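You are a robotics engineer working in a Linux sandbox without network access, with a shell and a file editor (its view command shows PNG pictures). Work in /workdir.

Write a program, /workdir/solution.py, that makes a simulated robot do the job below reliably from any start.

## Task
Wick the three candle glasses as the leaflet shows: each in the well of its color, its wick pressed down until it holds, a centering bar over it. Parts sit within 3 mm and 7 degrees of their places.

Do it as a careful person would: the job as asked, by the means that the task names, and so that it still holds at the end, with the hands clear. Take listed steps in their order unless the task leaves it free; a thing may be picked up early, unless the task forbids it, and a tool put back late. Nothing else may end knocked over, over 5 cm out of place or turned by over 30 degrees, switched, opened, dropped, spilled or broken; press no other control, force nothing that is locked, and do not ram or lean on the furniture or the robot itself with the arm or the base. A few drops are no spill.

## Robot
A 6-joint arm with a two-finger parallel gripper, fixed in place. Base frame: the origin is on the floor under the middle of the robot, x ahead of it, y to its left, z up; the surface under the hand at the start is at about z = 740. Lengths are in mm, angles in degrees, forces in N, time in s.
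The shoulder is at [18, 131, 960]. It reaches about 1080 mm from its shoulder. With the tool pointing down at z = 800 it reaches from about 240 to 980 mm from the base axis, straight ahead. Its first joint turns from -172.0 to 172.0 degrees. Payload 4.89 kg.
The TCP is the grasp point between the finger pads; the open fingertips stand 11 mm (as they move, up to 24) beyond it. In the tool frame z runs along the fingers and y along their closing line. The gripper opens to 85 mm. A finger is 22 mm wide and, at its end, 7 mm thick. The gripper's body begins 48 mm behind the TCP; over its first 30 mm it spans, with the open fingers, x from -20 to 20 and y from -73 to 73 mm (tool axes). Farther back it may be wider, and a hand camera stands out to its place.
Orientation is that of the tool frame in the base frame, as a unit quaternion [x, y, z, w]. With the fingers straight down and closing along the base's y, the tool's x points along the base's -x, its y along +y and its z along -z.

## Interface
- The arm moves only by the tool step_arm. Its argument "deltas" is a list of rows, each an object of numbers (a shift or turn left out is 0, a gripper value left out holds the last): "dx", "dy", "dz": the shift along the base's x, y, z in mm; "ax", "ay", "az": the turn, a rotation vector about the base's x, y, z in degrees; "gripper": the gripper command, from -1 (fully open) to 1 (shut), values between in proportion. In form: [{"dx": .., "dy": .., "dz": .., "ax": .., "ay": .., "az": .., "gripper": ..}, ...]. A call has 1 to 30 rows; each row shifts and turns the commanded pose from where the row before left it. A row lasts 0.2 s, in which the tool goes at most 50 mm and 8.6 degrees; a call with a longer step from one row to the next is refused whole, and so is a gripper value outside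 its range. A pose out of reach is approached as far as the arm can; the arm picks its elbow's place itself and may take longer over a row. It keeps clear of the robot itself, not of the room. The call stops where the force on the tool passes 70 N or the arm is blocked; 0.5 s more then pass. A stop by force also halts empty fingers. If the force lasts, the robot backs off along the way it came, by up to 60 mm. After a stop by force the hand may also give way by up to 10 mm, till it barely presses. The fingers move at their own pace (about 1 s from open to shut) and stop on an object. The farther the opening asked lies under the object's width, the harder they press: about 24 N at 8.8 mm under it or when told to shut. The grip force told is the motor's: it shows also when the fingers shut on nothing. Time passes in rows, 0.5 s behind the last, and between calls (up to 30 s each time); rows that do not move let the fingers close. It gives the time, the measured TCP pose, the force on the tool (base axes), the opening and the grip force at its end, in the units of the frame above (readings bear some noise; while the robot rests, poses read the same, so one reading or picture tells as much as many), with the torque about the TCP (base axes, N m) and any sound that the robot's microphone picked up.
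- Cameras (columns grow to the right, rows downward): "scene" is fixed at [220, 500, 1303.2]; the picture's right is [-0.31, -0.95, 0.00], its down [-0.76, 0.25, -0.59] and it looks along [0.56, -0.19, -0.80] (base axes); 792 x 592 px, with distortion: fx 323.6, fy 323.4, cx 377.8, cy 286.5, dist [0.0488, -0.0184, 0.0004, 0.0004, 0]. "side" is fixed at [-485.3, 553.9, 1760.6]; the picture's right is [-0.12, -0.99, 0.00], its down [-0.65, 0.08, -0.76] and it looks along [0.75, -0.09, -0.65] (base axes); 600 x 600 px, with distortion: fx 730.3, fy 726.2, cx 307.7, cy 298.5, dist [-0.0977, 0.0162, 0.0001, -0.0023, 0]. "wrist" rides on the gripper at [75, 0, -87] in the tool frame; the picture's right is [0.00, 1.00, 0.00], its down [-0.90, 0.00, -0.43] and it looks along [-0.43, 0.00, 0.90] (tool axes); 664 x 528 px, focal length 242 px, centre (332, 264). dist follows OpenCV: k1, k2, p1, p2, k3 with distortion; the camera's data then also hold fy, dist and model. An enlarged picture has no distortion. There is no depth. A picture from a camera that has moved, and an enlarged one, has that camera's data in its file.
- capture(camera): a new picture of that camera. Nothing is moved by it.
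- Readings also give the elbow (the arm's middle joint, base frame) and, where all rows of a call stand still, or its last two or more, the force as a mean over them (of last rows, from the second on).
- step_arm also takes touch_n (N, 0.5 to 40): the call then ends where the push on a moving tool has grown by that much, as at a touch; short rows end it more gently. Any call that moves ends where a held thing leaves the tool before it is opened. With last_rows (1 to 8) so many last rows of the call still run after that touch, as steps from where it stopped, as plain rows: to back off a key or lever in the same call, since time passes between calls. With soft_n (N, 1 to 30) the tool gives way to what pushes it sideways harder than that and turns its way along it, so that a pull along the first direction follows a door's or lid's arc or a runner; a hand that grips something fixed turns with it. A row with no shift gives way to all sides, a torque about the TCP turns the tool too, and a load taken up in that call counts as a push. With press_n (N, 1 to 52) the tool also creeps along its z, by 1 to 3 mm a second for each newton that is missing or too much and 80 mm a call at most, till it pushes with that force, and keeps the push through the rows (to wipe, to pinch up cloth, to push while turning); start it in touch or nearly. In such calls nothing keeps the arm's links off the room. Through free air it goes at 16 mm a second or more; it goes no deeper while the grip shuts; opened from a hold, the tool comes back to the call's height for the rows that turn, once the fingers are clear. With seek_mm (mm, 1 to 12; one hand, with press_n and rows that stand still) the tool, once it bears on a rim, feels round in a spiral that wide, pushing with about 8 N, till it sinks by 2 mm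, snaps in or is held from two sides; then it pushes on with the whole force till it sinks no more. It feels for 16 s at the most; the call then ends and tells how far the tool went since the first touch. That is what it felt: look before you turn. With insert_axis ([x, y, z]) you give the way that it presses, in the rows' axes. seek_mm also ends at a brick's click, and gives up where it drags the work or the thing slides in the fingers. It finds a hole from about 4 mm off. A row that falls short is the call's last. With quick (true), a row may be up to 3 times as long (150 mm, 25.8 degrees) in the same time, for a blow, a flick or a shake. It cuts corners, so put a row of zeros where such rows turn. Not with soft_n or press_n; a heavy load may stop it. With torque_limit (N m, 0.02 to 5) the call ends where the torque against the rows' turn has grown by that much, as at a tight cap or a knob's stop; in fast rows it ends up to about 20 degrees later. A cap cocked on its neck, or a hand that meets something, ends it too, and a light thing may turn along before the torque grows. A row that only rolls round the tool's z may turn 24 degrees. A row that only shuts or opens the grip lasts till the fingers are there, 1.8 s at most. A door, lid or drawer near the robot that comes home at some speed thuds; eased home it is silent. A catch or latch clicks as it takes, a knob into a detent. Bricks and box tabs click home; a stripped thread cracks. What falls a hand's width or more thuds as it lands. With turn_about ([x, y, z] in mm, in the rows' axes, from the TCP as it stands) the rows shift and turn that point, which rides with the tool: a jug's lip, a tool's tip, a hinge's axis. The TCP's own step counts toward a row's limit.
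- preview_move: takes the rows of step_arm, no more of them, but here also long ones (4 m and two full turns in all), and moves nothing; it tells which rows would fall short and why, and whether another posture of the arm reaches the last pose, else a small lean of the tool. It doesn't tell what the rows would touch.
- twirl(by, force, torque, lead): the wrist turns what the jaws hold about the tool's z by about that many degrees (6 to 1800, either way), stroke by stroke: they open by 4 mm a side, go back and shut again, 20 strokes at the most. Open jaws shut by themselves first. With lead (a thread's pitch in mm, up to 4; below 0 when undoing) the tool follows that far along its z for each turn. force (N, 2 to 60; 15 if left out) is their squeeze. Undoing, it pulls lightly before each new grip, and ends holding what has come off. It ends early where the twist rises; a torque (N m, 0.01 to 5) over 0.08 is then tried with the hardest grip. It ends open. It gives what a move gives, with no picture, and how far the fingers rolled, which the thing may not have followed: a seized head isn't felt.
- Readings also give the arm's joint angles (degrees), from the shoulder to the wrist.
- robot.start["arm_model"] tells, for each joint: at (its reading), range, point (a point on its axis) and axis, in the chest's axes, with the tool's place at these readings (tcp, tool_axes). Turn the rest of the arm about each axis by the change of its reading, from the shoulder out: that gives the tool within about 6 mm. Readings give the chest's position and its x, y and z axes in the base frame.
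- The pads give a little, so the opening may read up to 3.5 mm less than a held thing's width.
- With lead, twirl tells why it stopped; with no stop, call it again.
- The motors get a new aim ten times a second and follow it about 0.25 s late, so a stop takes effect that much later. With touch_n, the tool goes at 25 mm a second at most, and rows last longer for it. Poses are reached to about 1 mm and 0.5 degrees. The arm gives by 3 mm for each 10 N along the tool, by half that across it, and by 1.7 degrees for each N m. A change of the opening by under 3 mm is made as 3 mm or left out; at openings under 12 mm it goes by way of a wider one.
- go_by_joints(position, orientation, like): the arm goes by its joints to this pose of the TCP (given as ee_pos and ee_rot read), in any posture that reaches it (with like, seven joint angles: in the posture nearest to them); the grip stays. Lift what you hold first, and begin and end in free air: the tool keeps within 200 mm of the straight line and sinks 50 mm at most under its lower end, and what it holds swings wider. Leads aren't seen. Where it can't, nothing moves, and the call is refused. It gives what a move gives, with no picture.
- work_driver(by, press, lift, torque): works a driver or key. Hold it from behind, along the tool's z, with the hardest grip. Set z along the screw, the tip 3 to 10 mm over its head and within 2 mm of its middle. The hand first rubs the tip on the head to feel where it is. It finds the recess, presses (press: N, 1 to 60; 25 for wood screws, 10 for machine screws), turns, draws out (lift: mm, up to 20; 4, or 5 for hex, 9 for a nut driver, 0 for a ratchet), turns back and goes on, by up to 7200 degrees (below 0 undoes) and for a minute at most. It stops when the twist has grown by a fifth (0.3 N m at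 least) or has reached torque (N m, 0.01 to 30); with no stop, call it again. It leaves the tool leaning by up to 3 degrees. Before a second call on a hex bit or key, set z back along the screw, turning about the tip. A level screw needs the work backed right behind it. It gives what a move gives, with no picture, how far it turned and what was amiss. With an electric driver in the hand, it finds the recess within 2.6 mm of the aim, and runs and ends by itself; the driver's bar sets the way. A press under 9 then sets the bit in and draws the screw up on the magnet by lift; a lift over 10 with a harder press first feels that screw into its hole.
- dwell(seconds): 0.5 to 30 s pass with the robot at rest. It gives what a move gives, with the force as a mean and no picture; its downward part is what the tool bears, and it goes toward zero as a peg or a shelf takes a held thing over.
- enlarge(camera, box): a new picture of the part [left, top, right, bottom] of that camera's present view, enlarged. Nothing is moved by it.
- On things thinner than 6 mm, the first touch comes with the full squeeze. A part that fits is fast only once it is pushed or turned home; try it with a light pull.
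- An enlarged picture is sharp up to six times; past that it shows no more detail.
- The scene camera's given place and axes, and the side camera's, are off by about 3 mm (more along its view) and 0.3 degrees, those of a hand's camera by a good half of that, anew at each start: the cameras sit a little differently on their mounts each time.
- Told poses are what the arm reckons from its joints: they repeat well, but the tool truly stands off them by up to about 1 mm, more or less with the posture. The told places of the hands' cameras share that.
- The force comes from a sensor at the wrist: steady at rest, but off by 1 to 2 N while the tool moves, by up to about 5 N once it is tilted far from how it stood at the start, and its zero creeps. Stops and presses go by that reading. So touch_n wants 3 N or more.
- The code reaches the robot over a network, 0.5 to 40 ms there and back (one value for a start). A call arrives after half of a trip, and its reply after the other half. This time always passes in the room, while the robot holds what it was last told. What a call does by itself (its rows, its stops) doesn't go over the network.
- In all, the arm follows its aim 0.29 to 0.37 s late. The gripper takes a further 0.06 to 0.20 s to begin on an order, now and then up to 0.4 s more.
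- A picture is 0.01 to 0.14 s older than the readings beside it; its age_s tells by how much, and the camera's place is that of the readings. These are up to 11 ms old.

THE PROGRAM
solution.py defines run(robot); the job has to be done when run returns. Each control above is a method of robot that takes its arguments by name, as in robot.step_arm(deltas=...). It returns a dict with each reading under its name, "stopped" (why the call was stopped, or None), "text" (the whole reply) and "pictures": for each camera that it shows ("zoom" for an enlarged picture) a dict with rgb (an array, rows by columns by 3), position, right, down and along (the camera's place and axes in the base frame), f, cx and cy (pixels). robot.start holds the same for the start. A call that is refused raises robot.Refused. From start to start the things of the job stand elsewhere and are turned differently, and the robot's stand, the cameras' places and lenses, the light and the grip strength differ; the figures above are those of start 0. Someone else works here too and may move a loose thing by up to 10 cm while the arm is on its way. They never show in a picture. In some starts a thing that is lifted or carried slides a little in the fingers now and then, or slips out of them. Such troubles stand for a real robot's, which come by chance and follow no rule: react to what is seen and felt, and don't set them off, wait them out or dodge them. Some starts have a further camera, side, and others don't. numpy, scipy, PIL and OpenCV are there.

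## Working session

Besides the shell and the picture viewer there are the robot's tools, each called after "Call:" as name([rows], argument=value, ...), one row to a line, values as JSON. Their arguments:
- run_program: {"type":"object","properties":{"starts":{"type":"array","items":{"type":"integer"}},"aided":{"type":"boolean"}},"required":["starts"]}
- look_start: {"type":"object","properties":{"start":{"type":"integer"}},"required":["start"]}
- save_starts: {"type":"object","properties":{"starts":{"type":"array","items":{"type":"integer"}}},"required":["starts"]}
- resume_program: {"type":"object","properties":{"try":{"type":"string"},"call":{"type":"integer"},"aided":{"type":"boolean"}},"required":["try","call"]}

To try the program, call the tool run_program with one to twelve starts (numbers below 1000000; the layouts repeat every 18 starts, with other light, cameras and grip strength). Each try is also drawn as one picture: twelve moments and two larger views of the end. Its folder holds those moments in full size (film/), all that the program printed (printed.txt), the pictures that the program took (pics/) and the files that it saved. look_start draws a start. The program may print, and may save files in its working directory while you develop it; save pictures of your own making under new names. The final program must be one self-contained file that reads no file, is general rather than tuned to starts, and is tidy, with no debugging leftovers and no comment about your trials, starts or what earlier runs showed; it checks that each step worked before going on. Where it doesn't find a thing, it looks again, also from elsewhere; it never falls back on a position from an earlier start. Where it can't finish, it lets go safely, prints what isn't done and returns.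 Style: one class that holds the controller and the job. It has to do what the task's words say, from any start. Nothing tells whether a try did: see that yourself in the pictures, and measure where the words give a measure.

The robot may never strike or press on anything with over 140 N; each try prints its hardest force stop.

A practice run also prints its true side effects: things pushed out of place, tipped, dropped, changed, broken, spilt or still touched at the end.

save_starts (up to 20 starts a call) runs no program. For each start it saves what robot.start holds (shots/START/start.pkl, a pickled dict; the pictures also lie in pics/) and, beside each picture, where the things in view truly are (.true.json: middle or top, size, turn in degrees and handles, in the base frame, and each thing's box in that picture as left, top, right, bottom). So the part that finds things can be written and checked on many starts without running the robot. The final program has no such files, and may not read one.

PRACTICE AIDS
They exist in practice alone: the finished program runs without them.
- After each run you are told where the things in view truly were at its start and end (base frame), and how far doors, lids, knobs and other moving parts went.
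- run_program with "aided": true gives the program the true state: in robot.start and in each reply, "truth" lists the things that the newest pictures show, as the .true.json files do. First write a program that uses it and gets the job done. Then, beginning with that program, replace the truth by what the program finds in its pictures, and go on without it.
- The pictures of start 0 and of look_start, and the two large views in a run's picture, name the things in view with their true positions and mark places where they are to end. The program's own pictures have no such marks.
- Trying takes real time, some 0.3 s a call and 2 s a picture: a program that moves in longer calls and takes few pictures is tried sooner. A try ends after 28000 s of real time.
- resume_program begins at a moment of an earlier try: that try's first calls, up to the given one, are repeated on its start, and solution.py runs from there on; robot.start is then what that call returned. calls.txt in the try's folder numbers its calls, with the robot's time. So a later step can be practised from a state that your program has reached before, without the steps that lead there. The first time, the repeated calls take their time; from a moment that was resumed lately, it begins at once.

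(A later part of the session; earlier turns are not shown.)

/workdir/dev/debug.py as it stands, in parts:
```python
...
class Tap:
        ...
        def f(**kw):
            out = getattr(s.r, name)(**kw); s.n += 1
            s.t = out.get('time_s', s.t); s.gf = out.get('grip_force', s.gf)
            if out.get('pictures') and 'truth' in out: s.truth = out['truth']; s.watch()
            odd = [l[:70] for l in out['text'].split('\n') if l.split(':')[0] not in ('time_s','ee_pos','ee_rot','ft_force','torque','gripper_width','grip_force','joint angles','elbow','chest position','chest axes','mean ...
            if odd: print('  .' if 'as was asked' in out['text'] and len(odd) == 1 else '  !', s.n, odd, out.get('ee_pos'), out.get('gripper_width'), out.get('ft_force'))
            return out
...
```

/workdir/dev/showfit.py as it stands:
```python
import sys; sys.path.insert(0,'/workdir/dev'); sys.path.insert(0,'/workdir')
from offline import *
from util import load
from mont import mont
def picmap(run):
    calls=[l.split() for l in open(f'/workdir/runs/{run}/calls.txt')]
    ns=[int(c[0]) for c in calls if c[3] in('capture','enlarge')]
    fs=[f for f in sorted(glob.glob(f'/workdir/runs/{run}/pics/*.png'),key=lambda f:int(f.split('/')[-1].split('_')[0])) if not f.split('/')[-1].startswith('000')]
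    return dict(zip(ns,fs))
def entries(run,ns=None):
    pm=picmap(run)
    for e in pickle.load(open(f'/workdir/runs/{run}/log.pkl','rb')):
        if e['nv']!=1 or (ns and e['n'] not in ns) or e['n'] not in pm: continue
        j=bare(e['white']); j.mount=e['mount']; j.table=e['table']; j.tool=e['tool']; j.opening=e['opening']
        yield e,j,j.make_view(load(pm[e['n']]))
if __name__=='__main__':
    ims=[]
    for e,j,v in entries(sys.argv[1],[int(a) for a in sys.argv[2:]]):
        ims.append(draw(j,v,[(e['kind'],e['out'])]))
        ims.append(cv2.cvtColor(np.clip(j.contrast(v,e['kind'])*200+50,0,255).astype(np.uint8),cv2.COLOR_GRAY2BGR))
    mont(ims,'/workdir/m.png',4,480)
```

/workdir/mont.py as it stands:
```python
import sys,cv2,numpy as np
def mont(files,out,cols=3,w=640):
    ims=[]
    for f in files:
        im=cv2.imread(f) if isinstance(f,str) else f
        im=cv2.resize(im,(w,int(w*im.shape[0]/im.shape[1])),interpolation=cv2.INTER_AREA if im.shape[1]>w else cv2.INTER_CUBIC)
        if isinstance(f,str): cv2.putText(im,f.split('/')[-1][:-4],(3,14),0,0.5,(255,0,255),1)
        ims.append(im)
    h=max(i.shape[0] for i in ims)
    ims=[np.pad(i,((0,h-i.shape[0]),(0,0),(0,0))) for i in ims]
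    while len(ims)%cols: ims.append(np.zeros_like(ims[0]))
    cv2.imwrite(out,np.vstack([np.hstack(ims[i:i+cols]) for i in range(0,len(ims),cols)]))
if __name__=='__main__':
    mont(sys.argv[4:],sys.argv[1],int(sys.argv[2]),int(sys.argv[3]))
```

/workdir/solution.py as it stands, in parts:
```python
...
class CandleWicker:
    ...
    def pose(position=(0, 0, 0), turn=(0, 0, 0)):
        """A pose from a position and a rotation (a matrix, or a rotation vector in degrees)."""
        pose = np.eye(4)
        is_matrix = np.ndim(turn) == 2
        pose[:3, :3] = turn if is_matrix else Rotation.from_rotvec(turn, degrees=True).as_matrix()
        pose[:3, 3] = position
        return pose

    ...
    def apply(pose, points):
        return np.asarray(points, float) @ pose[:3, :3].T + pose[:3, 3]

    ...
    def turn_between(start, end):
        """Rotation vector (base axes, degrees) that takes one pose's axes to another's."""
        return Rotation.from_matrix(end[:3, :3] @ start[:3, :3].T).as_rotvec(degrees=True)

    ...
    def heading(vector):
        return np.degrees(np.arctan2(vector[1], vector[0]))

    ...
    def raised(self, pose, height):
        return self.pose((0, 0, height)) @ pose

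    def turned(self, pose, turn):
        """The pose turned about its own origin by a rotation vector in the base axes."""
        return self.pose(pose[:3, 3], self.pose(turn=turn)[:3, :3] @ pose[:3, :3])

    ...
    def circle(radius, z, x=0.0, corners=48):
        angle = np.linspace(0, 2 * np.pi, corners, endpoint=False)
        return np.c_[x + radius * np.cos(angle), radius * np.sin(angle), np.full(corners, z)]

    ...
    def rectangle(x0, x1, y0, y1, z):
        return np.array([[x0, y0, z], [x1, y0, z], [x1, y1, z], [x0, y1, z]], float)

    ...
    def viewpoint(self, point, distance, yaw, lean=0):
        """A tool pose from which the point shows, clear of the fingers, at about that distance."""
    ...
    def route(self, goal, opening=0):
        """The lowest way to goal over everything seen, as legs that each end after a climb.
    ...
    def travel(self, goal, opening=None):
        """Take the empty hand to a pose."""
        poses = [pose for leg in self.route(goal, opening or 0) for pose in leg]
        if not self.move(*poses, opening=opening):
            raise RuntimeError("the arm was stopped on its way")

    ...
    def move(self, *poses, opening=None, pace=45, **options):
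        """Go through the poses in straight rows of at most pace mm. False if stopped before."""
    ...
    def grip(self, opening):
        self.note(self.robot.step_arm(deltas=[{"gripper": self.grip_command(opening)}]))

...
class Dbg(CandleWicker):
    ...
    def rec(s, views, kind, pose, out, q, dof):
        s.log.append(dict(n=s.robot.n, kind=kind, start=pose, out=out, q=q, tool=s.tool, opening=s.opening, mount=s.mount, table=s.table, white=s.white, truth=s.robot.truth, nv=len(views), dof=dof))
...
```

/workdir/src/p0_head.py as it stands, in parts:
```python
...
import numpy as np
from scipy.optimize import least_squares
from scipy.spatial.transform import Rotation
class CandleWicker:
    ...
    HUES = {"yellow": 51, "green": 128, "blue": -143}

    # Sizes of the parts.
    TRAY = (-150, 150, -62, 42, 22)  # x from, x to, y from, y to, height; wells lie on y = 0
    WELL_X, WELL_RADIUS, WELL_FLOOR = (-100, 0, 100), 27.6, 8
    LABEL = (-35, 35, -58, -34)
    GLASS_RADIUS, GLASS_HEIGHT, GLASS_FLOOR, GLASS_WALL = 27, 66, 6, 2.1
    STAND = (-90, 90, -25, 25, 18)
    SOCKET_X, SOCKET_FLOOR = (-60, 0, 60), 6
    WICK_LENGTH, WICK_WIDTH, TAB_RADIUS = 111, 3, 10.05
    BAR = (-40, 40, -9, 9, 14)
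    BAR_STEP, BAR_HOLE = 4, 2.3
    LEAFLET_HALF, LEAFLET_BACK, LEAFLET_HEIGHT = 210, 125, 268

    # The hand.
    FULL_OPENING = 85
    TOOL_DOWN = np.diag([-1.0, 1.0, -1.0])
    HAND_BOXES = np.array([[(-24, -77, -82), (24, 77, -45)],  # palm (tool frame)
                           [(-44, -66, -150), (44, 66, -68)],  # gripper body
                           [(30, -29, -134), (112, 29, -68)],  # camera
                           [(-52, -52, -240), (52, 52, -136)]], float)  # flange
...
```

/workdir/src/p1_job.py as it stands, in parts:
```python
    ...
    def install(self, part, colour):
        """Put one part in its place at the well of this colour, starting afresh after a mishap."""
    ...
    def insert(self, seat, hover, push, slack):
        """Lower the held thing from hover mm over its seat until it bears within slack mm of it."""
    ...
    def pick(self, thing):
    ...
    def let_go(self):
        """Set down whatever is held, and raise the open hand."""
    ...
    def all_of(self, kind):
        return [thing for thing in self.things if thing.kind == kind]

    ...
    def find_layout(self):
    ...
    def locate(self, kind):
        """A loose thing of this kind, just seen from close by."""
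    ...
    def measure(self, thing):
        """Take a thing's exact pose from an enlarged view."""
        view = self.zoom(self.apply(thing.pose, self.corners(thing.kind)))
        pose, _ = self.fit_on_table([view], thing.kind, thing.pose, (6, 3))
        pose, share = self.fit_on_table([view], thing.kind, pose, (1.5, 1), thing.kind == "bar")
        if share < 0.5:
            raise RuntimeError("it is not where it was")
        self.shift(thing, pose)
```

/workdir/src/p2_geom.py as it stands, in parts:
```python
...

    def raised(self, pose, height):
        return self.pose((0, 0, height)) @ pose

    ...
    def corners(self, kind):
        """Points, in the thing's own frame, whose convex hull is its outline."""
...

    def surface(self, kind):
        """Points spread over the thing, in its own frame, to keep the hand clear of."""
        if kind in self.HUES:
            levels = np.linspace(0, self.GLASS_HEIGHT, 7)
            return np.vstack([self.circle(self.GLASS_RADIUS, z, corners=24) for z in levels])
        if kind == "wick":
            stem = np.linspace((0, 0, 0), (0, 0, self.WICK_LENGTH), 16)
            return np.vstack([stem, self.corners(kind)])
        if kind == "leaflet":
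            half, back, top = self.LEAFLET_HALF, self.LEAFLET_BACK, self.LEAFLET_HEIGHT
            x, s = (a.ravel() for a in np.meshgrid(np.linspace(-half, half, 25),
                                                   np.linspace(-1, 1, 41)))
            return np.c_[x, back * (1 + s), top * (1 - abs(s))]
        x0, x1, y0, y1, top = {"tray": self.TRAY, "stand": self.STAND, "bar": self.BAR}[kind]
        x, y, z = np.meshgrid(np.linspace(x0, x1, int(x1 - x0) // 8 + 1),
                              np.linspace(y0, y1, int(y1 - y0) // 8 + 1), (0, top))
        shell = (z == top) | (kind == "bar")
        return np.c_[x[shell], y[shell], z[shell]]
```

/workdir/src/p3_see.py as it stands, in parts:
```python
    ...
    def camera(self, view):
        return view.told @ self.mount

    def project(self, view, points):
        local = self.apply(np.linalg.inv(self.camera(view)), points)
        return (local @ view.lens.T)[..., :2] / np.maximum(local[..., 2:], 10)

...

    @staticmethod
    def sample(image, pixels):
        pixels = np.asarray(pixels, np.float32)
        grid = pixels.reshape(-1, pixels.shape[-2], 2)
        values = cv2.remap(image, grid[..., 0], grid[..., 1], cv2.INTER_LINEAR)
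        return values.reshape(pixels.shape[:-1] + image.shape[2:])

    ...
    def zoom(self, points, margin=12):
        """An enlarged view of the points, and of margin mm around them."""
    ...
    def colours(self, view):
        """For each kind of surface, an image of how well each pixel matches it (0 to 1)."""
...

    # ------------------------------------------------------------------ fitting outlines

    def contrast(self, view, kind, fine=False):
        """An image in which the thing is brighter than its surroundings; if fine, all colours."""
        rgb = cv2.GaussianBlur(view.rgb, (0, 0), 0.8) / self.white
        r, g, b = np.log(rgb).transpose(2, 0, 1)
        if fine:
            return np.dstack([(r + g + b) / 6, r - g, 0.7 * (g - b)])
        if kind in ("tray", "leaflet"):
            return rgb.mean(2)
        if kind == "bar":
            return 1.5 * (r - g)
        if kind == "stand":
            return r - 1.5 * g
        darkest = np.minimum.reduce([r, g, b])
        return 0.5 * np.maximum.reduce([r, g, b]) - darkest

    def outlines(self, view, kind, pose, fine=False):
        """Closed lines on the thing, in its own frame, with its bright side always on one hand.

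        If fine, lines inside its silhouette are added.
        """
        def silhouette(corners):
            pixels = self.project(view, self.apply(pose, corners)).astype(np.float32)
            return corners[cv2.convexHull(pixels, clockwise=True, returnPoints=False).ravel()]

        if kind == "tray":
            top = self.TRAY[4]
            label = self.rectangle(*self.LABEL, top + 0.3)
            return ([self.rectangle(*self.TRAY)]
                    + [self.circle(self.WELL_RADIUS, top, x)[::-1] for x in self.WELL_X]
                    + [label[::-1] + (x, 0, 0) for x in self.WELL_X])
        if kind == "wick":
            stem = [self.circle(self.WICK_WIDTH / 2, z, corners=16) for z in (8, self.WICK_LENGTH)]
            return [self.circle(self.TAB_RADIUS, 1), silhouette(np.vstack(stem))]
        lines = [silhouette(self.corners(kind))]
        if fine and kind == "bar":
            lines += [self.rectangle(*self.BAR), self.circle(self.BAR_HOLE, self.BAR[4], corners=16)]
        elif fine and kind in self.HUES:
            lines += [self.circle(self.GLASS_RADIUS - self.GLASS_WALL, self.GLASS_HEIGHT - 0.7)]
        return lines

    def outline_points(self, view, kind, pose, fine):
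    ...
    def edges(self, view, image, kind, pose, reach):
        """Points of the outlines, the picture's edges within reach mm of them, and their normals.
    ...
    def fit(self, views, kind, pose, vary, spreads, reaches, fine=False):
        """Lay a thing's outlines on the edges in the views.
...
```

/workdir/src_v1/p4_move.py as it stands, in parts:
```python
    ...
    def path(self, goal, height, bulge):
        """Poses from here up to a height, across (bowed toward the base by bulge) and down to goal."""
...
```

```bash
cd /workdir && python3 - <<'E'
s=open('src/p3_see.py').read()
s=s.replace('''        if kind == "bar":
            return 1.5 * (r - g)
        if kind == "stand":
            return r - 1.5 * g
''','''        if kind in ("bar", "stand"):
            return 1.5 * (r - g)
''')
s=s.replace('''        if kind == "wick":
            stem = [''','''        if kind == "stand":
            sockets = [self.circle(self.SOCKET_RADIUS, self.STAND[4], x) for x in self.SOCKET_X]
            return [self.rectangle(*self.STAND)] + (sockets if fine else [])
        if kind == "wick":
            stem = [''')
open('src/p3_see.py','w').write(s)
s=open('src/p0_head.py').read().replace("SOCKET_X, SOCKET_FLOOR = (-60, 0, 60), 6","SOCKET_X, SOCKET_RADIUS, SOCKET_FLOOR = (-60, 0, 60), 11, 6"); open('src/p0_head.py','w').write(s)
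s=open('src/p1_job.py').read().replace('''(1.5, 1), thing.kind == "bar")
        if share < 0.5''','''(1.5, 1), thing.kind not in self.HUES)
        if share < 0.5'''); open('src/p1_job.py','w').write(s)
E
./mk.sh; cat >> solution.py <<'E'

class Exp(Dbg):
    def look(s, tag, centre, radius):
        out = s.heading(centre[:2] - s.base); box = centre + radius * np.array(list(product((-1, 1), (-1, 1), (0,))), float); box = np.vstack([box, box + (0, 0, 60)])
        for turn in (-100, 0, 100):
            s.travel(s.viewpoint(centre + (0, 0, 25), 300, out + turn, 20), 85)
            for r in (1, 0.45):
                v = s.zoom(centre + (box - centre) * (r, r, 1), 0); s.rec([v], tag, s.pose(centre), s.pose(centre), r, -2)
    def drop(s, kind, where, height, tilt=(0, 0, 0)):
        t = s.pick(s.locate(kind))
        goal = s.pose((*where, s.table + height)) @ s.pose(turn=s.turn_between(np.eye(4), s.tool @ t.hold)) @ np.linalg.inv(t.hold)
        for leg in s.route(goal): s.move(*leg)
        s.move(s.turned(s.aim, tilt)); s.held = None; s.grip(60); s.move(s.raised(s.aim, 60))
        s.look(kind, np.array([*where, s.table]), 130)
    def run(s):
        s.find_layout()
        T = s.tray.pose
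        s.install('glass', 'yellow'); s.install('glass', 'green'); s.install('glass', 'blue')
        at = lambda x, y: s.apply(T, (x, y, 0))[:2]
        for kind, where, h, tilt in PLAN[int(s.robot.start['ee_pos'][0] * 10) % 2]:
            try: s.drop(kind, at(*where), h, tilt)
            except RuntimeError as e: print(e); s.let_go()
        print('done')
PLAN = [[('wick', (-170, -150), 5, (0, 0, 0)), ('wick', (0, -130), 70, (15, 0, 0)), ('wick', (50, -10), 85, (0, 0, 0)), ('bar', (-100, -65), 130, (0, 0, 0)), ('bar', (120, -170), 60, (35, 35, 0)), ('bar', (100, 25), 140, (0, 0, 0))],
        [('wick', (-100, -10), 85, (0, 0, 0)), ('wick', (0, -70), 85, (0, 0, 0)), ('wick', (170, -150), 50, (0, 0, 0)), ('bar', (0, -28), 140, (0, 0, 0)), ('bar', (-150, -170), 80, (-40, 40, 0)), ('bar', (100, -55), 140, (0, 0, 0))]]
Dbg0, Dbg = Dbg, Exp
E
python3 -m py_compile solution.py
```

```text
(no output)
```

Call:
run_program(starts=[2,9,13,14], aided=true)

```text
start 2: the program ran to its end; ended at 535 s after 265 calls; force stops 0; side effects: none; picture: runs/015_start2/film.png
truly, at the start (base frame, mm): yellow candle glass middle [666.0, 612.0, 773.0], turned 122.0 degrees; green candle glass middle [418.0, 626.0, 773.0], turned -93.0 degrees; blue candle glass middle [363.0, 726.0, 773.0], turned 92.0 degrees; centering bar middle [637.0, 389.0, 747.0], turned -33.0 degrees; centering bar middle [796.0, 150.0, 747.0], turned -119.0 degrees; centering bar middle [910.0, 525.0, 747.0], turned 35.0 degrees; candle wick middle [794.0, 394.0, 801.0], turned -42.0 degrees; candle wick middle [839.0, 354.0, 801.0], turned -42.0 degrees; candle wick middle [883.0, 314.0, 801.0], turned -42.0 degrees
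truly, at the end (base frame, mm): yellow candle glass middle [551.0, 622.0, 781.0], turned 131.0 degrees; green candle glass middle [622.0, 552.0, 781.0], turned -137.0 degrees; blue candle glass middle [693.0, 481.0, 781.0], turned 32.0 degrees; centering bar middle [529.0, 363.0, 747.0], turned -6.0 degrees; centering bar middle [598.0, 361.0, 749.0], turned 147.0 degrees; centering bar middle [283.0, 491.0, 747.0], turned 63.0 degrees; candle wick middle [563.0, 636.0, 807.0], turned -55.0 degrees; candle wick middle [510.0, 472.0, 746.0], turned 148.0 degrees; candle wick middle [552.0, 323.0, 746.0], turned -86.0 degrees; wick stand middle [839.0, 354.0, 749.0], turned -42.0 degrees; wicking leaflet middle [777.0, 742.0, 873.0], turned -44.0 degrees
cpu 38 done

start 9: the program ran to its end; ended at 519 s after 273 calls; force stops 0; side effects: none; picture: runs/015_start9/film.png
truly, at the start (base frame, mm): yellow candle glass middle [258.0, 716.0, 773.0], turned -114.0 degrees; green candle glass middle [291.0, 632.0, 773.0], turned 41.0 degrees; blue candle glass middle [482.0, 419.0, 773.0], turned 13.0 degrees; centering bar middle [876.0, 142.0, 747.0], turned 138.0 degrees; centering bar middle [966.0, 158.0, 747.0], turned 58.0 degrees; centering bar middle [729.0, 432.0, 747.0], turned 118.0 degrees; candle wick middle [681.0, 273.0, 801.0], turned -52.0 degrees; candle wick middle [718.0, 226.0, 801.0], turned -52.0 degrees; candle wick middle [755.0, 179.0, 801.0], turned -52.0 degrees; wick stand middle [718.0, 226.0, 749.0], turned -52.0 degrees
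truly, at the end (base frame, mm): yellow candle glass middle [516.0, 516.0, 781.0], turned -140.0 degrees; green candle glass middle [587.0, 445.0, 781.0], turned -2.0 degrees; blue candle glass middle [658.0, 374.0, 781.0], turned -2.0 degrees; centering bar middle [272.0, 360.0, 747.0], turned 100.0 degrees; centering bar middle [557.0, 271.0, 749.0], turned -149.0 degrees; centering bar middle [486.0, 378.0, 747.0], turned -30.0 degrees; candle wick middle [530.0, 528.0, 807.0], turned -61.0 degrees; candle wick middle [503.0, 312.0, 746.0], turned -70.0 degrees; candle wick middle [601.0, 221.0, 796.0], turned -63.0 degrees; wick stand middle [718.0, 226.0, 749.0], turned -52.0 degrees; wicking leaflet middle [743.0, 650.0, 873.0], turned -45.0 degrees
cpu 33 done

start 13: the program ran to its end; ended at 517 s after 263 calls; force stops 0; side effects: none; picture: runs/015_start13/film.png
truly, at the start (base frame, mm): yellow candle glass middle [363.0, 363.0, 773.0], turned 145.0 degrees; green candle glass middle [224.0, 557.0, 773.0], turned -165.0 degrees; blue candle glass middle [406.0, 602.0, 773.0], turned 171.0 degrees; centering bar middle [474.0, 243.0, 747.0], turned -63.0 degrees; centering bar middle [718.0, 369.0, 747.0], turned -24.0 degrees; centering bar middle [622.0, 78.0, 747.0], turned 40.0 degrees; candle wick middle [748.0, 211.0, 801.0], turned -30.0 degrees; candle wick middle [799.0, 181.0, 801.0], turned -30.0 degrees; candle wick middle [851.0, 151.0, 801.0], turned -30.0 degrees
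truly, at the end (base frame, mm): yellow candle glass middle [481.0, 481.0, 781.0], turned 152.0 degrees; green candle glass middle [551.0, 410.0, 781.0], turned 157.0 degrees; blue candle glass middle [621.0, 339.0, 781.0], turned 115.0 degrees; centering bar middle [582.0, 300.0, 769.0], turned -25.0 degrees; centering bar middle [490.0, 302.0, 749.0], turned -35.0 degrees; centering bar middle [622.0, 78.0, 747.0], turned 40.0 degrees; candle wick middle [491.0, 496.0, 807.0], turned -21.0 degrees; candle wick middle [458.0, 314.0, 746.0], turned -46.0 degrees; candle wick middle [565.0, 184.0, 796.0], turned -20.0 degrees; wick stand middle [799.0, 181.0, 749.0], turned -30.0 degrees; wicking leaflet middle [738.0, 588.0, 873.0], turned -45.0 degrees
cpu 32 done

start 14: the program ran to its end; ended at 493 s after 259 calls; force stops 0; side effects: none; picture: runs/015_start14/film.png
truly, at the start (base frame, mm): yellow candle glass middle [265.0, 511.0, 773.0], turned -169.0 degrees; green candle glass middle [515.0, 616.0, 773.0], turned 174.0 degrees; blue candle glass middle [425.0, 718.0, 773.0], turned -98.0 degrees; centering bar middle [597.0, 331.0, 747.0], turned 120.0 degrees; centering bar middle [613.0, 120.0, 747.0], turned -36.0 degrees; centering bar middle [524.0, 401.0, 747.0], turned 138.0 degrees; candle wick middle [735.0, 455.0, 801.0], turned -62.0 degrees; candle wick middle [763.0, 402.0, 801.0], turned -62.0 degrees; candle wick middle [791.0, 348.0, 801.0], turned -62.0 degrees
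truly, at the end (base frame, mm): yellow candle glass middle [410.0, 622.0, 781.0], turned -157.0 degrees; green candle glass middle [481.0, 551.0, 781.0], turned 161.0 degrees; blue candle glass middle [551.0, 481.0, 781.0], turned -90.0 degrees; centering bar middle [478.0, 402.0, 747.0], turned 110.0 degrees; centering bar middle [613.0, 120.0, 747.0], turned -36.0 degrees; centering bar middle [726.0, 509.0, 747.0], turned 164.0 degrees; candle wick middle [255.0, 566.0, 796.0], turned -58.0 degrees; candle wick middle [414.0, 490.0, 746.0], turned 24.0 degrees; candle wick middle [509.0, 509.0, 818.0], turned -48.0 degrees; wick stand middle [763.0, 401.0, 749.0], turned -62.0 degrees; wicking leaflet middle [668.0, 734.0, 873.0], turned -46.0 degrees
cpu 34 done
```

```bash
cd /workdir && cat > dev/showex.py <<'E'
import sys; sys.path.insert(0,'/workdir/dev')
from showfit import *
def sets(run):
    E=[(e,j,v) for e,j,v in entries(run) if e['dof']==-2]
    return [E[i:i+6] for i in range(0,len(E),6)]
if __name__=='__main__':
    ims=[]
    for run in sys.argv[2:]:
        for S in sets(run):
            e,j,v=S[-1]; T=[t for t in e['truth'] if t['name']=={'wick':'candle wick','bar':'centering bar'}[e['kind']]]
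            t=min(T,key=lambda t:np.linalg.norm(np.array(t['centre'][:2])-e['start'][:2,3]))
            print(run,e['n'],e['kind'],'drop',e['start'][:2,3],t['centre'],'tilt',t['tilt'],'yaw',t['yaw'],t['size'])
            ims.append(np.clip(S[int(sys.argv[1])][2].rgb-4,0,255).astype(np.uint8)[...,::-1].copy())
    mont(ims,'/workdir/m.png',6,330)
E
rm -f m.png; python3 dev/showex.py 2 015_start2 015_start9 015_start13 015_start14
```

```text
015_start2 131 wick drop [545.24 614.28] [563.0, 636.0, 807.0] tilt 30 yaw -55.0 [20.0, 20.0, 111.0]
015_start2 157 wick drop [573.58 501.16] [530.0, 456.0, 746.0] tilt 94 yaw -44.0 [20.0, 20.0, 111.0]
015_start2 183 wick drop [637.31 324.42] [637.0, 325.0, 796.0] tilt 0 yaw -55.0 [20.0, 20.0, 111.0]
015_start2 209 bar drop [603.27 530.87] [529.0, 363.0, 747.0] tilt 0 yaw -6.0 [80.0, 18.0, 14.0]
015_start2 236 bar drop [396.79 536.42] [283.0, 491.0, 747.0] tilt 0 yaw 63.0 [80.0, 18.0, 14.0]
015_start2 265 bar drop [654.93 441.1 ] [598.0, 361.0, 749.0] tilt 90 yaw 147.0 [80.0, 18.0, 14.0]
015_start9 135 wick drop [509.96 509.08] [530.0, 528.0, 807.0] tilt 30 yaw -61.0 [20.0, 20.0, 111.0]
015_start9 162 wick drop [538.58 396.03] [490.0, 353.0, 746.0] tilt 94 yaw -45.0 [20.0, 20.0, 111.0]
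015_start9 190 wick drop [602.74 219.44] [601.0, 221.0, 796.0] tilt 0 yaw -63.0 [20.0, 20.0, 111.0]
015_start9 215 bar drop [568.19 425.82] [486.0, 378.0, 747.0] tilt 0 yaw -30.0 [80.0, 18.0, 14.0]
015_start9 243 bar drop [361.7  430.87] [272.0, 360.0, 747.0] tilt 0 yaw 100.0 [80.0, 18.0, 14.0]
015_start9 273 bar drop [620.08 336.17] [557.0, 271.0, 749.0] tilt 90 yaw -149.0 [80.0, 18.0, 14.0]
015_start13 126 wick drop [472.73 473.27] [491.0, 496.0, 807.0] tilt 29 yaw -21.0 [20.0, 20.0, 111.0]
015_start13 153 wick drop [501.38 360.22] [458.0, 314.0, 746.0] tilt 94 yaw -46.0 [20.0, 20.0, 111.0]
015_start13 181 wick drop [565.6  183.66] [565.0, 184.0, 796.0] tilt 0 yaw -20.0 [20.0, 20.0, 111.0]
015_start13 206 bar drop [530.99 390.02] [490.0, 302.0, 749.0] tilt 5 yaw -35.0 [80.0, 18.0, 14.0]
015_start13 231 bar drop [324.49 395.  ] [337.0, 408.0, 747.0] tilt 180 yaw -31.0 [80.0, 18.0, 14.0]
015_start13 263 bar drop [582.9  300.39] [582.0, 300.0, 769.0] tilt 180 yaw -25.0 [80.0, 18.0, 14.0]
015_start14 127 wick drop [253.95 566.36] [255.0, 566.0, 796.0] tilt 0 yaw -58.0 [20.0, 20.0, 111.0]
015_start14 155 wick drop [387.89 459.77] [389.0, 542.0, 761.0] tilt 78 yaw -12.0 [20.0, 20.0, 111.0]
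015_start14 183 wick drop [508.28 508.81] [509.0, 509.0, 818.0] tilt 0 yaw -48.0 [20.0, 20.0, 111.0]
015_start14 209 bar drop [363.59 576.54] [386.0, 515.0, 748.0] tilt 10 yaw 102.0 [80.0, 18.0, 14.0]
015_start14 234 bar drop [444.02 346.42] [478.0, 402.0, 747.0] tilt 180 yaw 110.0 [80.0, 18.0, 14.0]
015_start14 259 bar drop [568.35 497.97] [478.0, 402.0, 747.0] tilt 180 yaw 110.0 [80.0, 18.0, 14.0]
```

View /workdir/m.png

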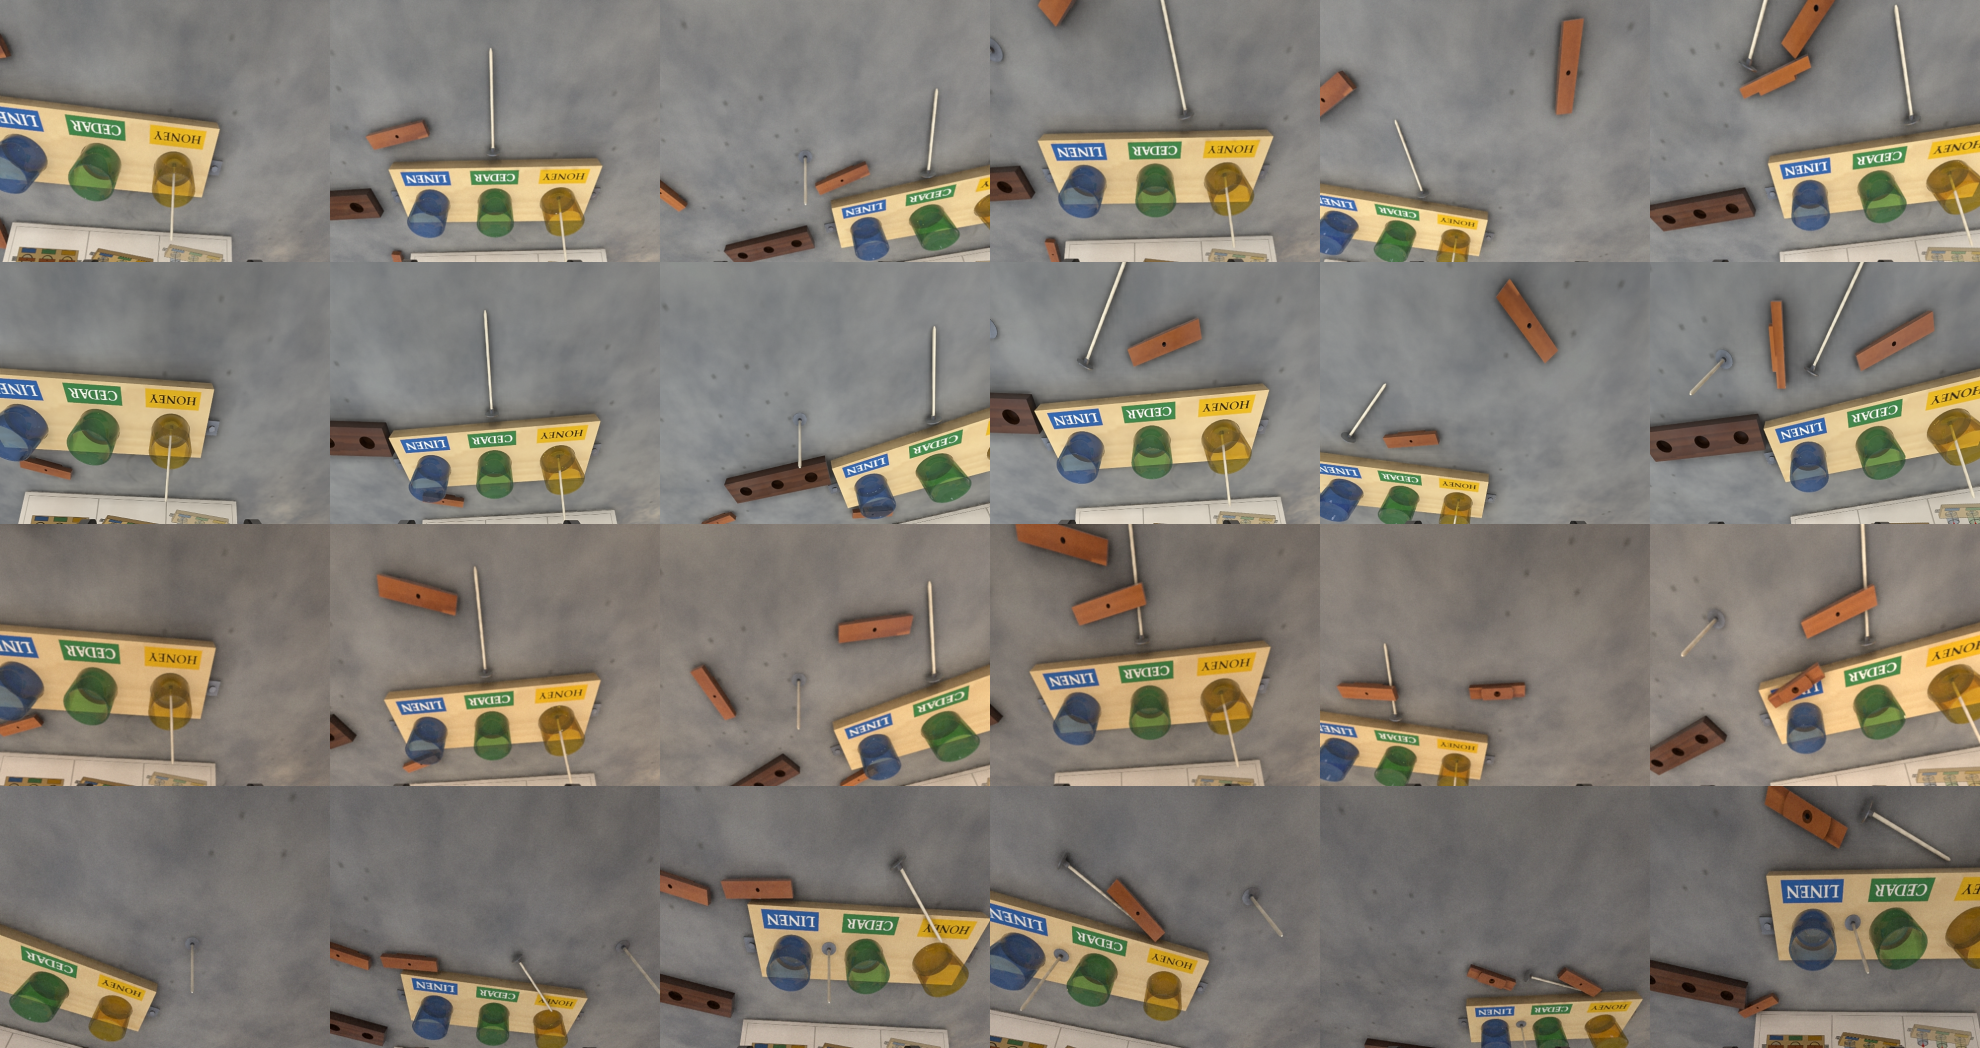

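```bash
cd /workdir && rm -f m.png && python3 - <<'E'
import sys; sys.path.insert(0,'dev')
from showex import *
from scipy.spatial.transform import Rotation as Ro
ims=[]
def rect(j,v,P,half=(50,25),s=8):
    x,y=np.meshgrid(np.arange(-half[0],half[0],1/s),np.arange(-half[1],half[1],1/s))
    im=j.sample(v.rgb,j.project(v,j.apply(P,np.dstack([x,y,0*x]))))
    im=np.clip(im*1.3,0,255).astype(np.uint8)[...,::-1].copy()
    for k in range(-50,51,10): cv2.line(im,(int((k+half[0])*s),0),(int((k+half[0])*s),15),(255,255,255),1)
    for k in range(-20,21,5): cv2.line(im,(0,int((k+half[1])*s)),(15,int((k+half[1])*s)),(255,255,255),1)
    return im
S=sets('015_start13')[4]
for i in (1,3,5):
    e,j,v=S[i]; ims.append(rect(j,v,j.pose((337,408,754),(0,0,-31))))
S=sets('015_start9')[5]
for i in (0,2,4):
    e,j,v=S[i]; ims.append(rect(j,v,j.pose((557,271,758),(0,0,-149))))
mont(ims,'m.png',3,640)
E
```

```text
(no output)
```

View /workdir/m.png

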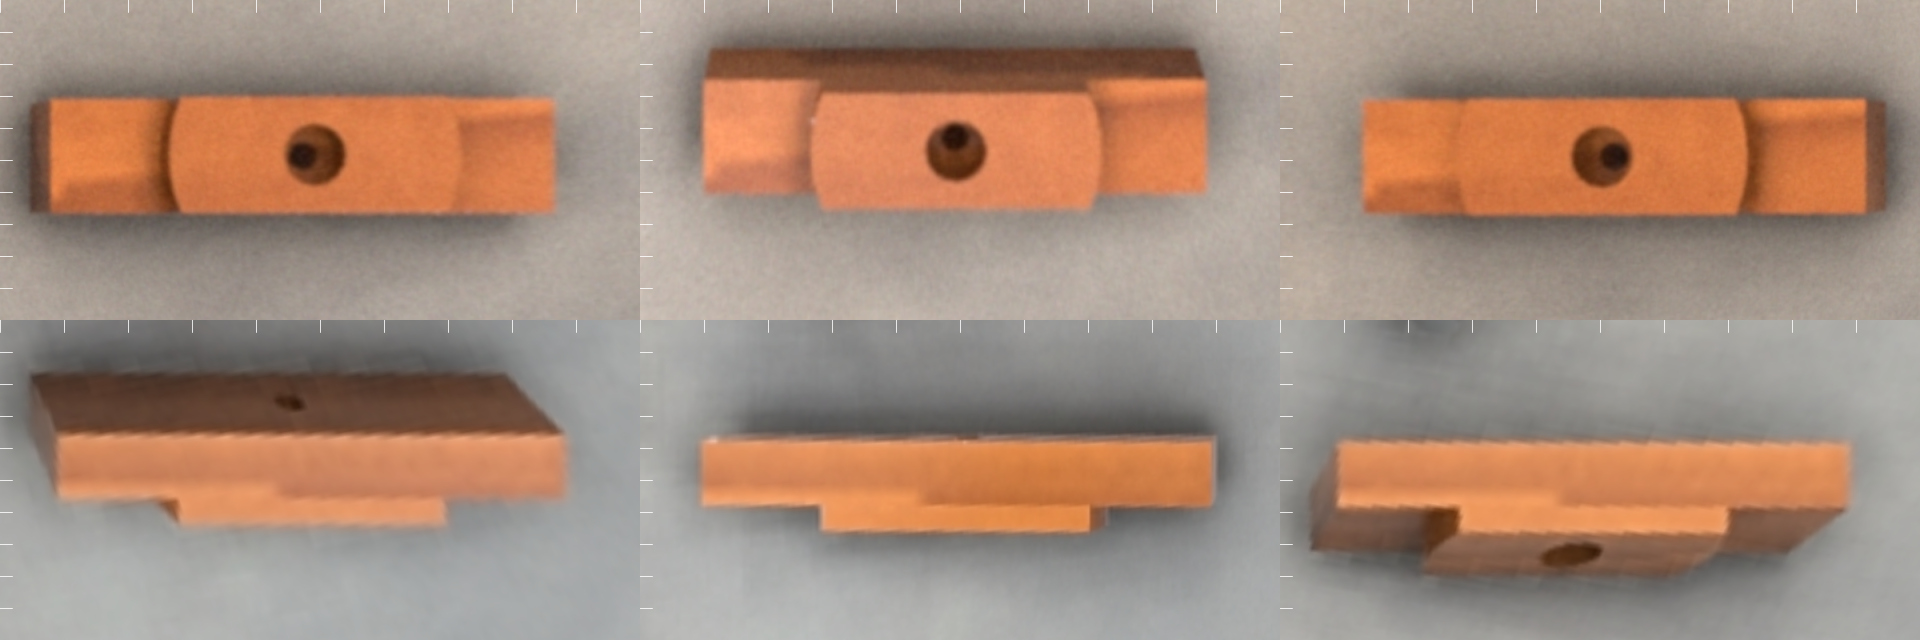

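```bash
cd /workdir && python3 - <<'E'
s=open('src/p0_head.py').read()
s=s.replace("    BAR_STEP, BAR_HOLE = 4, 2.3\n","    BAR_STEP, BAR_BOSS, BAR_HOLE, BAR_FUNNEL = 4, 22, 2.3, 4.7\n")
s=s.replace("from scipy.optimize","from scipy import ndimage\nfrom scipy.optimize")
open('src/p0_head.py','w').write(s)
s=open('src/p2_geom.py').read()
s=s.replace('''    def surface(self, kind):''','''    def bar_faces(self):
        """The bar's outlines face by face, each with the face's outward direction."""
        _, end, _, side, top = self.BAR
        step, boss = self.BAR_STEP, self.BAR_BOSS
        half = np.array([(boss - 1, 0), (boss - 1, step), (end, step), (end, top)])
        profile = np.insert(np.vstack([half, half[::-1] * (-1, 1)]), 1, side, 1)
        tip = np.array([(end, y, z) for y, z in ((side, step), (side, top), (-side, top), (-side, step))])
        faces = [((0, 0, 1), self.rectangle(*self.BAR)),
                 ((0, 0, 1), self.circle(self.BAR_HOLE, top, corners=12)),
                 ((0, 0, -1), self.circle(self.BAR_FUNNEL, 0, corners=16)),
                 ((0, 0, -1), self.rectangle(-boss, boss, -side, side, 0))]
        for sign in (1, -1):
            faces += [((0, sign, 0), profile * (1, sign, 1)), ((sign, 0, 0), tip * (sign, 1, 1)),
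                      ((0, 0, -1), self.rectangle(sign * boss, sign * end, -side, side, step))]
        return faces

    def middle(self, kind):
        """The middle of a glass, wick or bar, in its own frame."""
        return np.array([0, 0, self.corners(kind)[:, 2].max() / 2])

    def surface(self, kind):''')
s=s.replace('''    def raised(self''','''    @staticmethod
    def tilt(pose):
        return np.degrees(np.arccos(np.clip(pose[2, 2], -1, 1)))

    def raised(self''')
open('src/p2_geom.py','w').write(s)
s=open('src/p3_see.py').read()
s=s.replace('''        lines = [silhouette(self.corners(kind))]
        if fine and kind == "bar":
            lines += [self.rectangle(*self.BAR), self.circle(self.BAR_HOLE, self.BAR[4], corners=16)]
        elif fine and kind in self.HUES:
''','''        if fine and kind == "bar":
            eye = self.apply(np.linalg.inv(pose), self.camera(view)[:3, 3])
            return [line for outward, line in self.bar_faces() if (eye - line[0]) @ outward > 0]
        lines = [silhouette(self.corners(kind))]
        if fine:
''')
s=s.replace('''    # ------------------------------------------------------------------ fitting outlines
''','''    def thin_lines(self, view, distance):
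        """An image of where lines as thin as a wick at this distance show, light or dark."""
        size = int(1.1 * self.WICK_WIDTH * view.lens[0, 0] / distance) * 2 + 3
        disc = cv2.getStructuringElement(cv2.MORPH_ELLIPSE, (size, size))
        light = np.log(cv2.GaussianBlur(view.rgb.mean(2), (0, 0), 0.8))
        bright, dark = (cv2.morphologyEx(light, shape, disc)
                        for shape in (cv2.MORPH_TOPHAT, cv2.MORPH_BLACKHAT))
        on_tray = cv2.dilate(self.colours(view)["tray"], disc)
        return np.clip((np.maximum(bright, dark * on_tray) - 0.03) / 0.1, 0, 1)

    def search_space(self, views, kind, centre, radius):
        """Middles and directions of the lines in space along which all views show a wick or bar."""
        cell = 2.0
        origin = np.array([*(centre[:2] - radius), self.table])
        shape = (int(2 * radius / cell),) * 2 + (int(140 / cell),)
        grid = origin + cell * np.indices(shape).reshape(3, shape[0], -1).transpose(1, 2, 0)
        votes = np.ones(shape)
        for view in views:
            distance = np.linalg.norm(self.camera(view)[:3, 3] - centre)
            image = self.colours(view)[kind] if kind == "bar" else self.thin_lines(view, distance)
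            votes *= 0.15 + self.sample(image * view.free, self.project(view, grid)).reshape(shape)
        for thing in self.all_of(kind):
            if not thing.astray:
                cells = (self.apply(thing.pose, self.surface(kind)) - origin) // cell
                for x, y, z in np.maximum(cells.astype(int) - 3, 0):
                    votes[x:x + 7, y:y + 7, z:z + 7] = 0
        length, width = (2 * self.BAR[1], 2.5) if kind == "bar" else (self.WICK_LENGTH - 6, 0.6)
        votes = ndimage.gaussian_filter(votes, width)
        random = np.random.default_rng(0)
        best = np.argsort(votes, axis=None)[-3000:]
        first, second = np.array(np.unravel_index(random.choice(best, (2, 20000)), shape)).transpose(1, 2, 0)
        apart = np.linalg.norm(second - first, axis=1)
        good = (apart > 8) & (apart < length / cell)
        ways = (second - first)[good] / apart[good, None]
        count = int(length / cell)
        lines = first[good, None] + np.arange(-count, count + 1)[:, None] * ways[:, None]
        scores = ndimage.uniform_filter1d(
            ndimage.map_coordinates(votes, lines.transpose(2, 0, 1), order=1), count, mode="constant")
        middles = origin + cell * lines[np.arange(len(lines)), scores.argmax(1)]
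        scores, found = scores.max(1), []
        while len(found) < 4 and scores.max(initial=0) > 0.15:
            found.append((middles[scores.argmax()], ways[scores.argmax()]))
            scores[np.linalg.norm(middles - found[-1][0], axis=1) < 30] = 0
        return found

    def find_in_space(self, views, kind, centre, radius):
        """The pose of a wick or bar that may lie any way round, and its share of outline on edges."""
        middle = self.pose(self.middle(kind))

        def vary(start, values):
            return start @ middle @ self.pose(values[:3], values[3:]) @ np.linalg.inv(middle)

        fits = []
        for place, way in self.search_space(views, kind, centre, radius):
            level = np.cross(way, (1e-3, 0, 1))
            level /= np.linalg.norm(level)
            line = self.pose(place, np.c_[way, level, np.cross(way, level)])
            if kind == "bar":
                turns = [self.pose(turn=(spin, 0, 0)) for spin in range(0, 360, 45)]
                spreads, reaches = (3, 3, 3, 10, 4, 4), (6, 4, 2.5, 1.5, 1, 0.8)
            else:
                turns = [self.raised(np.eye(4), 0) @ self.pose(turn=(0, turn, 0)) @ self.pose((0, 0, -3))
                         for turn in (90, -90)]
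                spreads, reaches = (1, 1, 3, 1.5, 1.5, 0.1), (1.5, 1, 0.8)
            fits += [self.fit(views, kind, line @ turn @ np.linalg.inv(middle), vary, spreads, reaches, True)
                     for turn in turns]
        return max(fits, key=lambda fit: fit[1], default=(None, 0)), fits

    # ------------------------------------------------------------------ fitting outlines
''')
open('src/p3_see.py','w').write(s)
E
cat > dev/t_space.py <<'E'
import sys; sys.path.insert(0,'/workdir/dev')
from showex import *
from multiprocessing import Pool
def one(a):
    run,i=a; S=sets(run)[i]; e,j,v=S[-1]; k=e['kind']
    views=[s[2] for s in S[0::2]]
    T=[t for t in e['truth'] if t['name']=={'wick':'candle wick','bar':'centering bar'}[k]]
    t0=time.time(); (P,q),fits=j.find_in_space(views,k,e['start'][:3,3],170)
    if P is None: return f'{run} {i} {k} none'
    c=j.apply(P,j.middle(k)); t=min(T,key=lambda t:np.linalg.norm(c-t['centre']))
    return f"{run[4:]} {i} {k} q {q:.2f} err {np.round(c-t['centre'],1)} tilt {j.tilt(P):.0f}/{t['tilt']} {time.time()-t0:.0f}s "+' '.join('%.0f'%(100*f[1]) for f in fits[:16])
if __name__=='__main__':
    with Pool(4) as p:
        for r in p.map(one,[(run,i) for run in ('015_start2','015_start9','015_start13','015_start14') for i in range(6) if (i<3)==(sys.argv[1]=='w')]): print(r)
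E
nproc; python3 dev/t_space.py w; python3 dev/t_space.py b
```

```text
2
start2 0 wick q 0.36 err [  33.6 -143.5  -42.9] tilt 89/30 3s 36 34 32 32 35 34 20 25
start2 1 wick q 0.68 err [ 0.4 -0.7  0.5] tilt 94/94 3s 68 61 26 23 32 32 27 21
start2 2 wick q 0.52 err [-0.7 -0.4 -2.8] tilt 89/94 1s 24 25 24 25 24 32 52 52
start9 0 wick q 0.32 err [  30.7 -139.   -45.2] tilt 90/30 3s 22 23 18 16 25 29 32 29
start9 1 wick q 0.71 err [ 1.2  0.8 -0.8] tilt 94/94 2s 61 71 24 27 33 34 28 23
start9 2 wick q 0.68 err [ 1.  -0.9 -1.9] tilt 0/0 3s 22 22 28 34 68 59 24 23
start13 0 wick q 0.58 err [-0.8 -0.5  0.1] tilt 29/29 3s 23 24 28 22 39 58 33 34
start13 1 wick q 0.62 err [-1.  -0.3 -0.4] tilt 95/94 3s 62 56 28 27 23 23 30 23
start13 2 wick q 0.64 err [-1.1  0.  -0.9] tilt 94/94 3s 21 21 19 32 50 64 24 25
start14 0 wick q 0.67 err [-0.9  0.1 -1.7] tilt 0/0 2s 27 28 67 59 28 30 24 22
start14 1 wick q 0.63 err [-0.2 -0.8  0.4] tilt 77/78 2s 63 53 19 24 32 28 32 29
start14 2 wick q 0.64 err [-0.2  0.6  0.4] tilt 78/78 1s 58 64 31 23 31 26 35 32
start2 3 bar q 0.79 err [ 1.5 -0.6 -0.1] tilt 2/0 9s 38 32 30 49 79 38 19 39 22 31 26 28 26 34 15 28
start2 4 bar q 0.73 err [ 1.2 -0.4 -0.7] tilt 1/0 8s 39 36 32 43 73 53 34 46 22 21 20 15 18 13 17 13
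start2 5 bar q 0.76 err [ 1.8 -0.8 -0.3] tilt 2/0 8s 26 17 20 17 34 16 28 23 35 24 43 52 38 37 62 34
start9 3 bar q 0.75 err [ 1.7  0.4 -0.8] tilt 1/0 8s 40 37 51 48 75 42 34 43 28 26 25 15 38 29 33 17
start9 4 bar q 0.73 err [ 1.5  0.3 -0.9] tilt 0/0 9s 53 44 34 46 73 43 26 34 53 28 34 28 72 34 28 33
start9 5 bar q 0.93 err [ 1.2 -0.1 -1.2] tilt 0/0 9s 54 44 31 47 93 56 34 31 31 35 30 30 45 35 68 38
start13 3 bar q 0.61 err [-1.2  1.2 -1. ] tilt 3/0 8s 32 34 29 25 53 43 46 25 44 34 19 24 61 37 38 25
start13 4 bar q 0.58 err [-0.8 -0.2 -1.2] tilt 178/180 9s 58 33 27 34 50 38 32 32 32 21 15 21 39 26 24 19
start13 5 bar q 0.61 err [-0.5 -0.2 -1.5] tilt 179/180 9s 35 33 25 42 58 38 32 34 61 32 24 30 43 31 30 30
start14 3 bar q 0.66 err [ 0.2 -0.6 -1.4] tilt 17/10 9s 49 42 36 38 66 66 31 32 35 21 20 40 38 23 26 34
start14 4 bar q 0.68 err [-0.6 -0.7 -0.2] tilt 178/180 8s 68 33 36 40 51 26 36 36 21 18 23 15 33 15 29 17
start14 5 bar q 0.72 err [-1.   0.1  0.2] tilt 179/180 7s 72 32 34 48 51 38 37 42 26 18 27 22 34 22 19 21
```

```bash
cd /workdir && sed -n '/SLID 119/,/did not snap/p' runs/014_start8/log.txt | cut -c1-200; grep -h "^  p .*snap" runs/014_start*/log.txt | awk '{print}' | cut -c1-100 | sort -t'[' -k3 | awk 'NR%2==0' | head -20
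```

```text
  SLID 119 wick t 261 q 0.97 at [478. 549. 832.] moved [-3.3 -3.1 10.5] 3.0 deg est-true [0.5 0.7 5.1] tilt 0 yaw 2.0 w 3.1 gf 30.2
  h 121 wick t 267 q 0.90 at [481. 552. 821.] moved [ 0.  -0.  -0.5] 0.0 deg est-true [0.2 0.1 4.5] tilt 3 yaw 2.0 w 3.1 gf 30.2
  . 124 ['stopped in row 7: the force on the tool changed by as much as was aske'] [481.4, 551.6, 845.1] 3.1 [0.0, 0.1, 0.1]
  p 125 off [-0.3  0.2 10.3] F [-0.2 -0.1  3.1] calls 3 []
  p 151 off [-0.5 -0.4  0.3] F [ 0.3  0.9 26. ] calls 26 []
yellow wick: the wick did not snap home
  p 164 off [ 0.6  0.1 23.6] F [ 0.4 -0.4 12.2] calls 6 ['snap']
  p 160 off [ 1.3  0.2 26.3] F [ 1.6  0.2 10.2] calls 3 ['snap']
  p 124 off [-0.2 -0.4 27.2] F [-0.8 -1.4 12.3] calls 2 ['snap']
  p 149 off [ 0.   0.  27.2] F [-1.1 -0.3 12.2] calls 2 ['snap']
  p 129 off [ 0.   0.4 27. ] F [-1.1 -2.9 13. ] calls 4 ['snap']
  p 119 off [ 0.1  0.2 26.7] F [-1.2 -1.4 12.7] calls 3 ['snap']
  p 129 off [ 0.4  0.  26.6] F [-1.5  0.3 11.9] calls 4 ['snap']
  p 160 off [-0.2  0.1 26.9] F [-1.5 -2.  12.2] calls 2 ['snap']
  p 184 off [-0.2 -0.3 26.7] F [-1.7 -1.9 12. ] calls 4 ['snap']
  p 193 off [ 0.2 -0.5 27. ] F [-1.9  0.3 12. ] calls 2 ['snap']
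  p 179 off [-0.4  0.1 26.7] F [-1.9 -3.1 13.5] calls 4 ['snap']
  p 178 off [-0.1  0.1 26.9] F [-2.  -1.1 13.5] calls 4 ['snap']
  p 189 off [ 0.2  0.3 26.9] F [-2.1 -1.8 15.1] calls 4 ['snap']
  p 149 off [ 0.4 -0.1 26.9] F [-2.3 -0.6 13.1] calls 4 ['snap']
  p 126 off [ 0.  -0.1 26.9] F [-2.8 -1.9 14.7] calls 4 ['snap']
  p 156 off [ 0.2  0.1 26.6] F [-3.2 -2.1 13.8] calls 5 ['snap']
```

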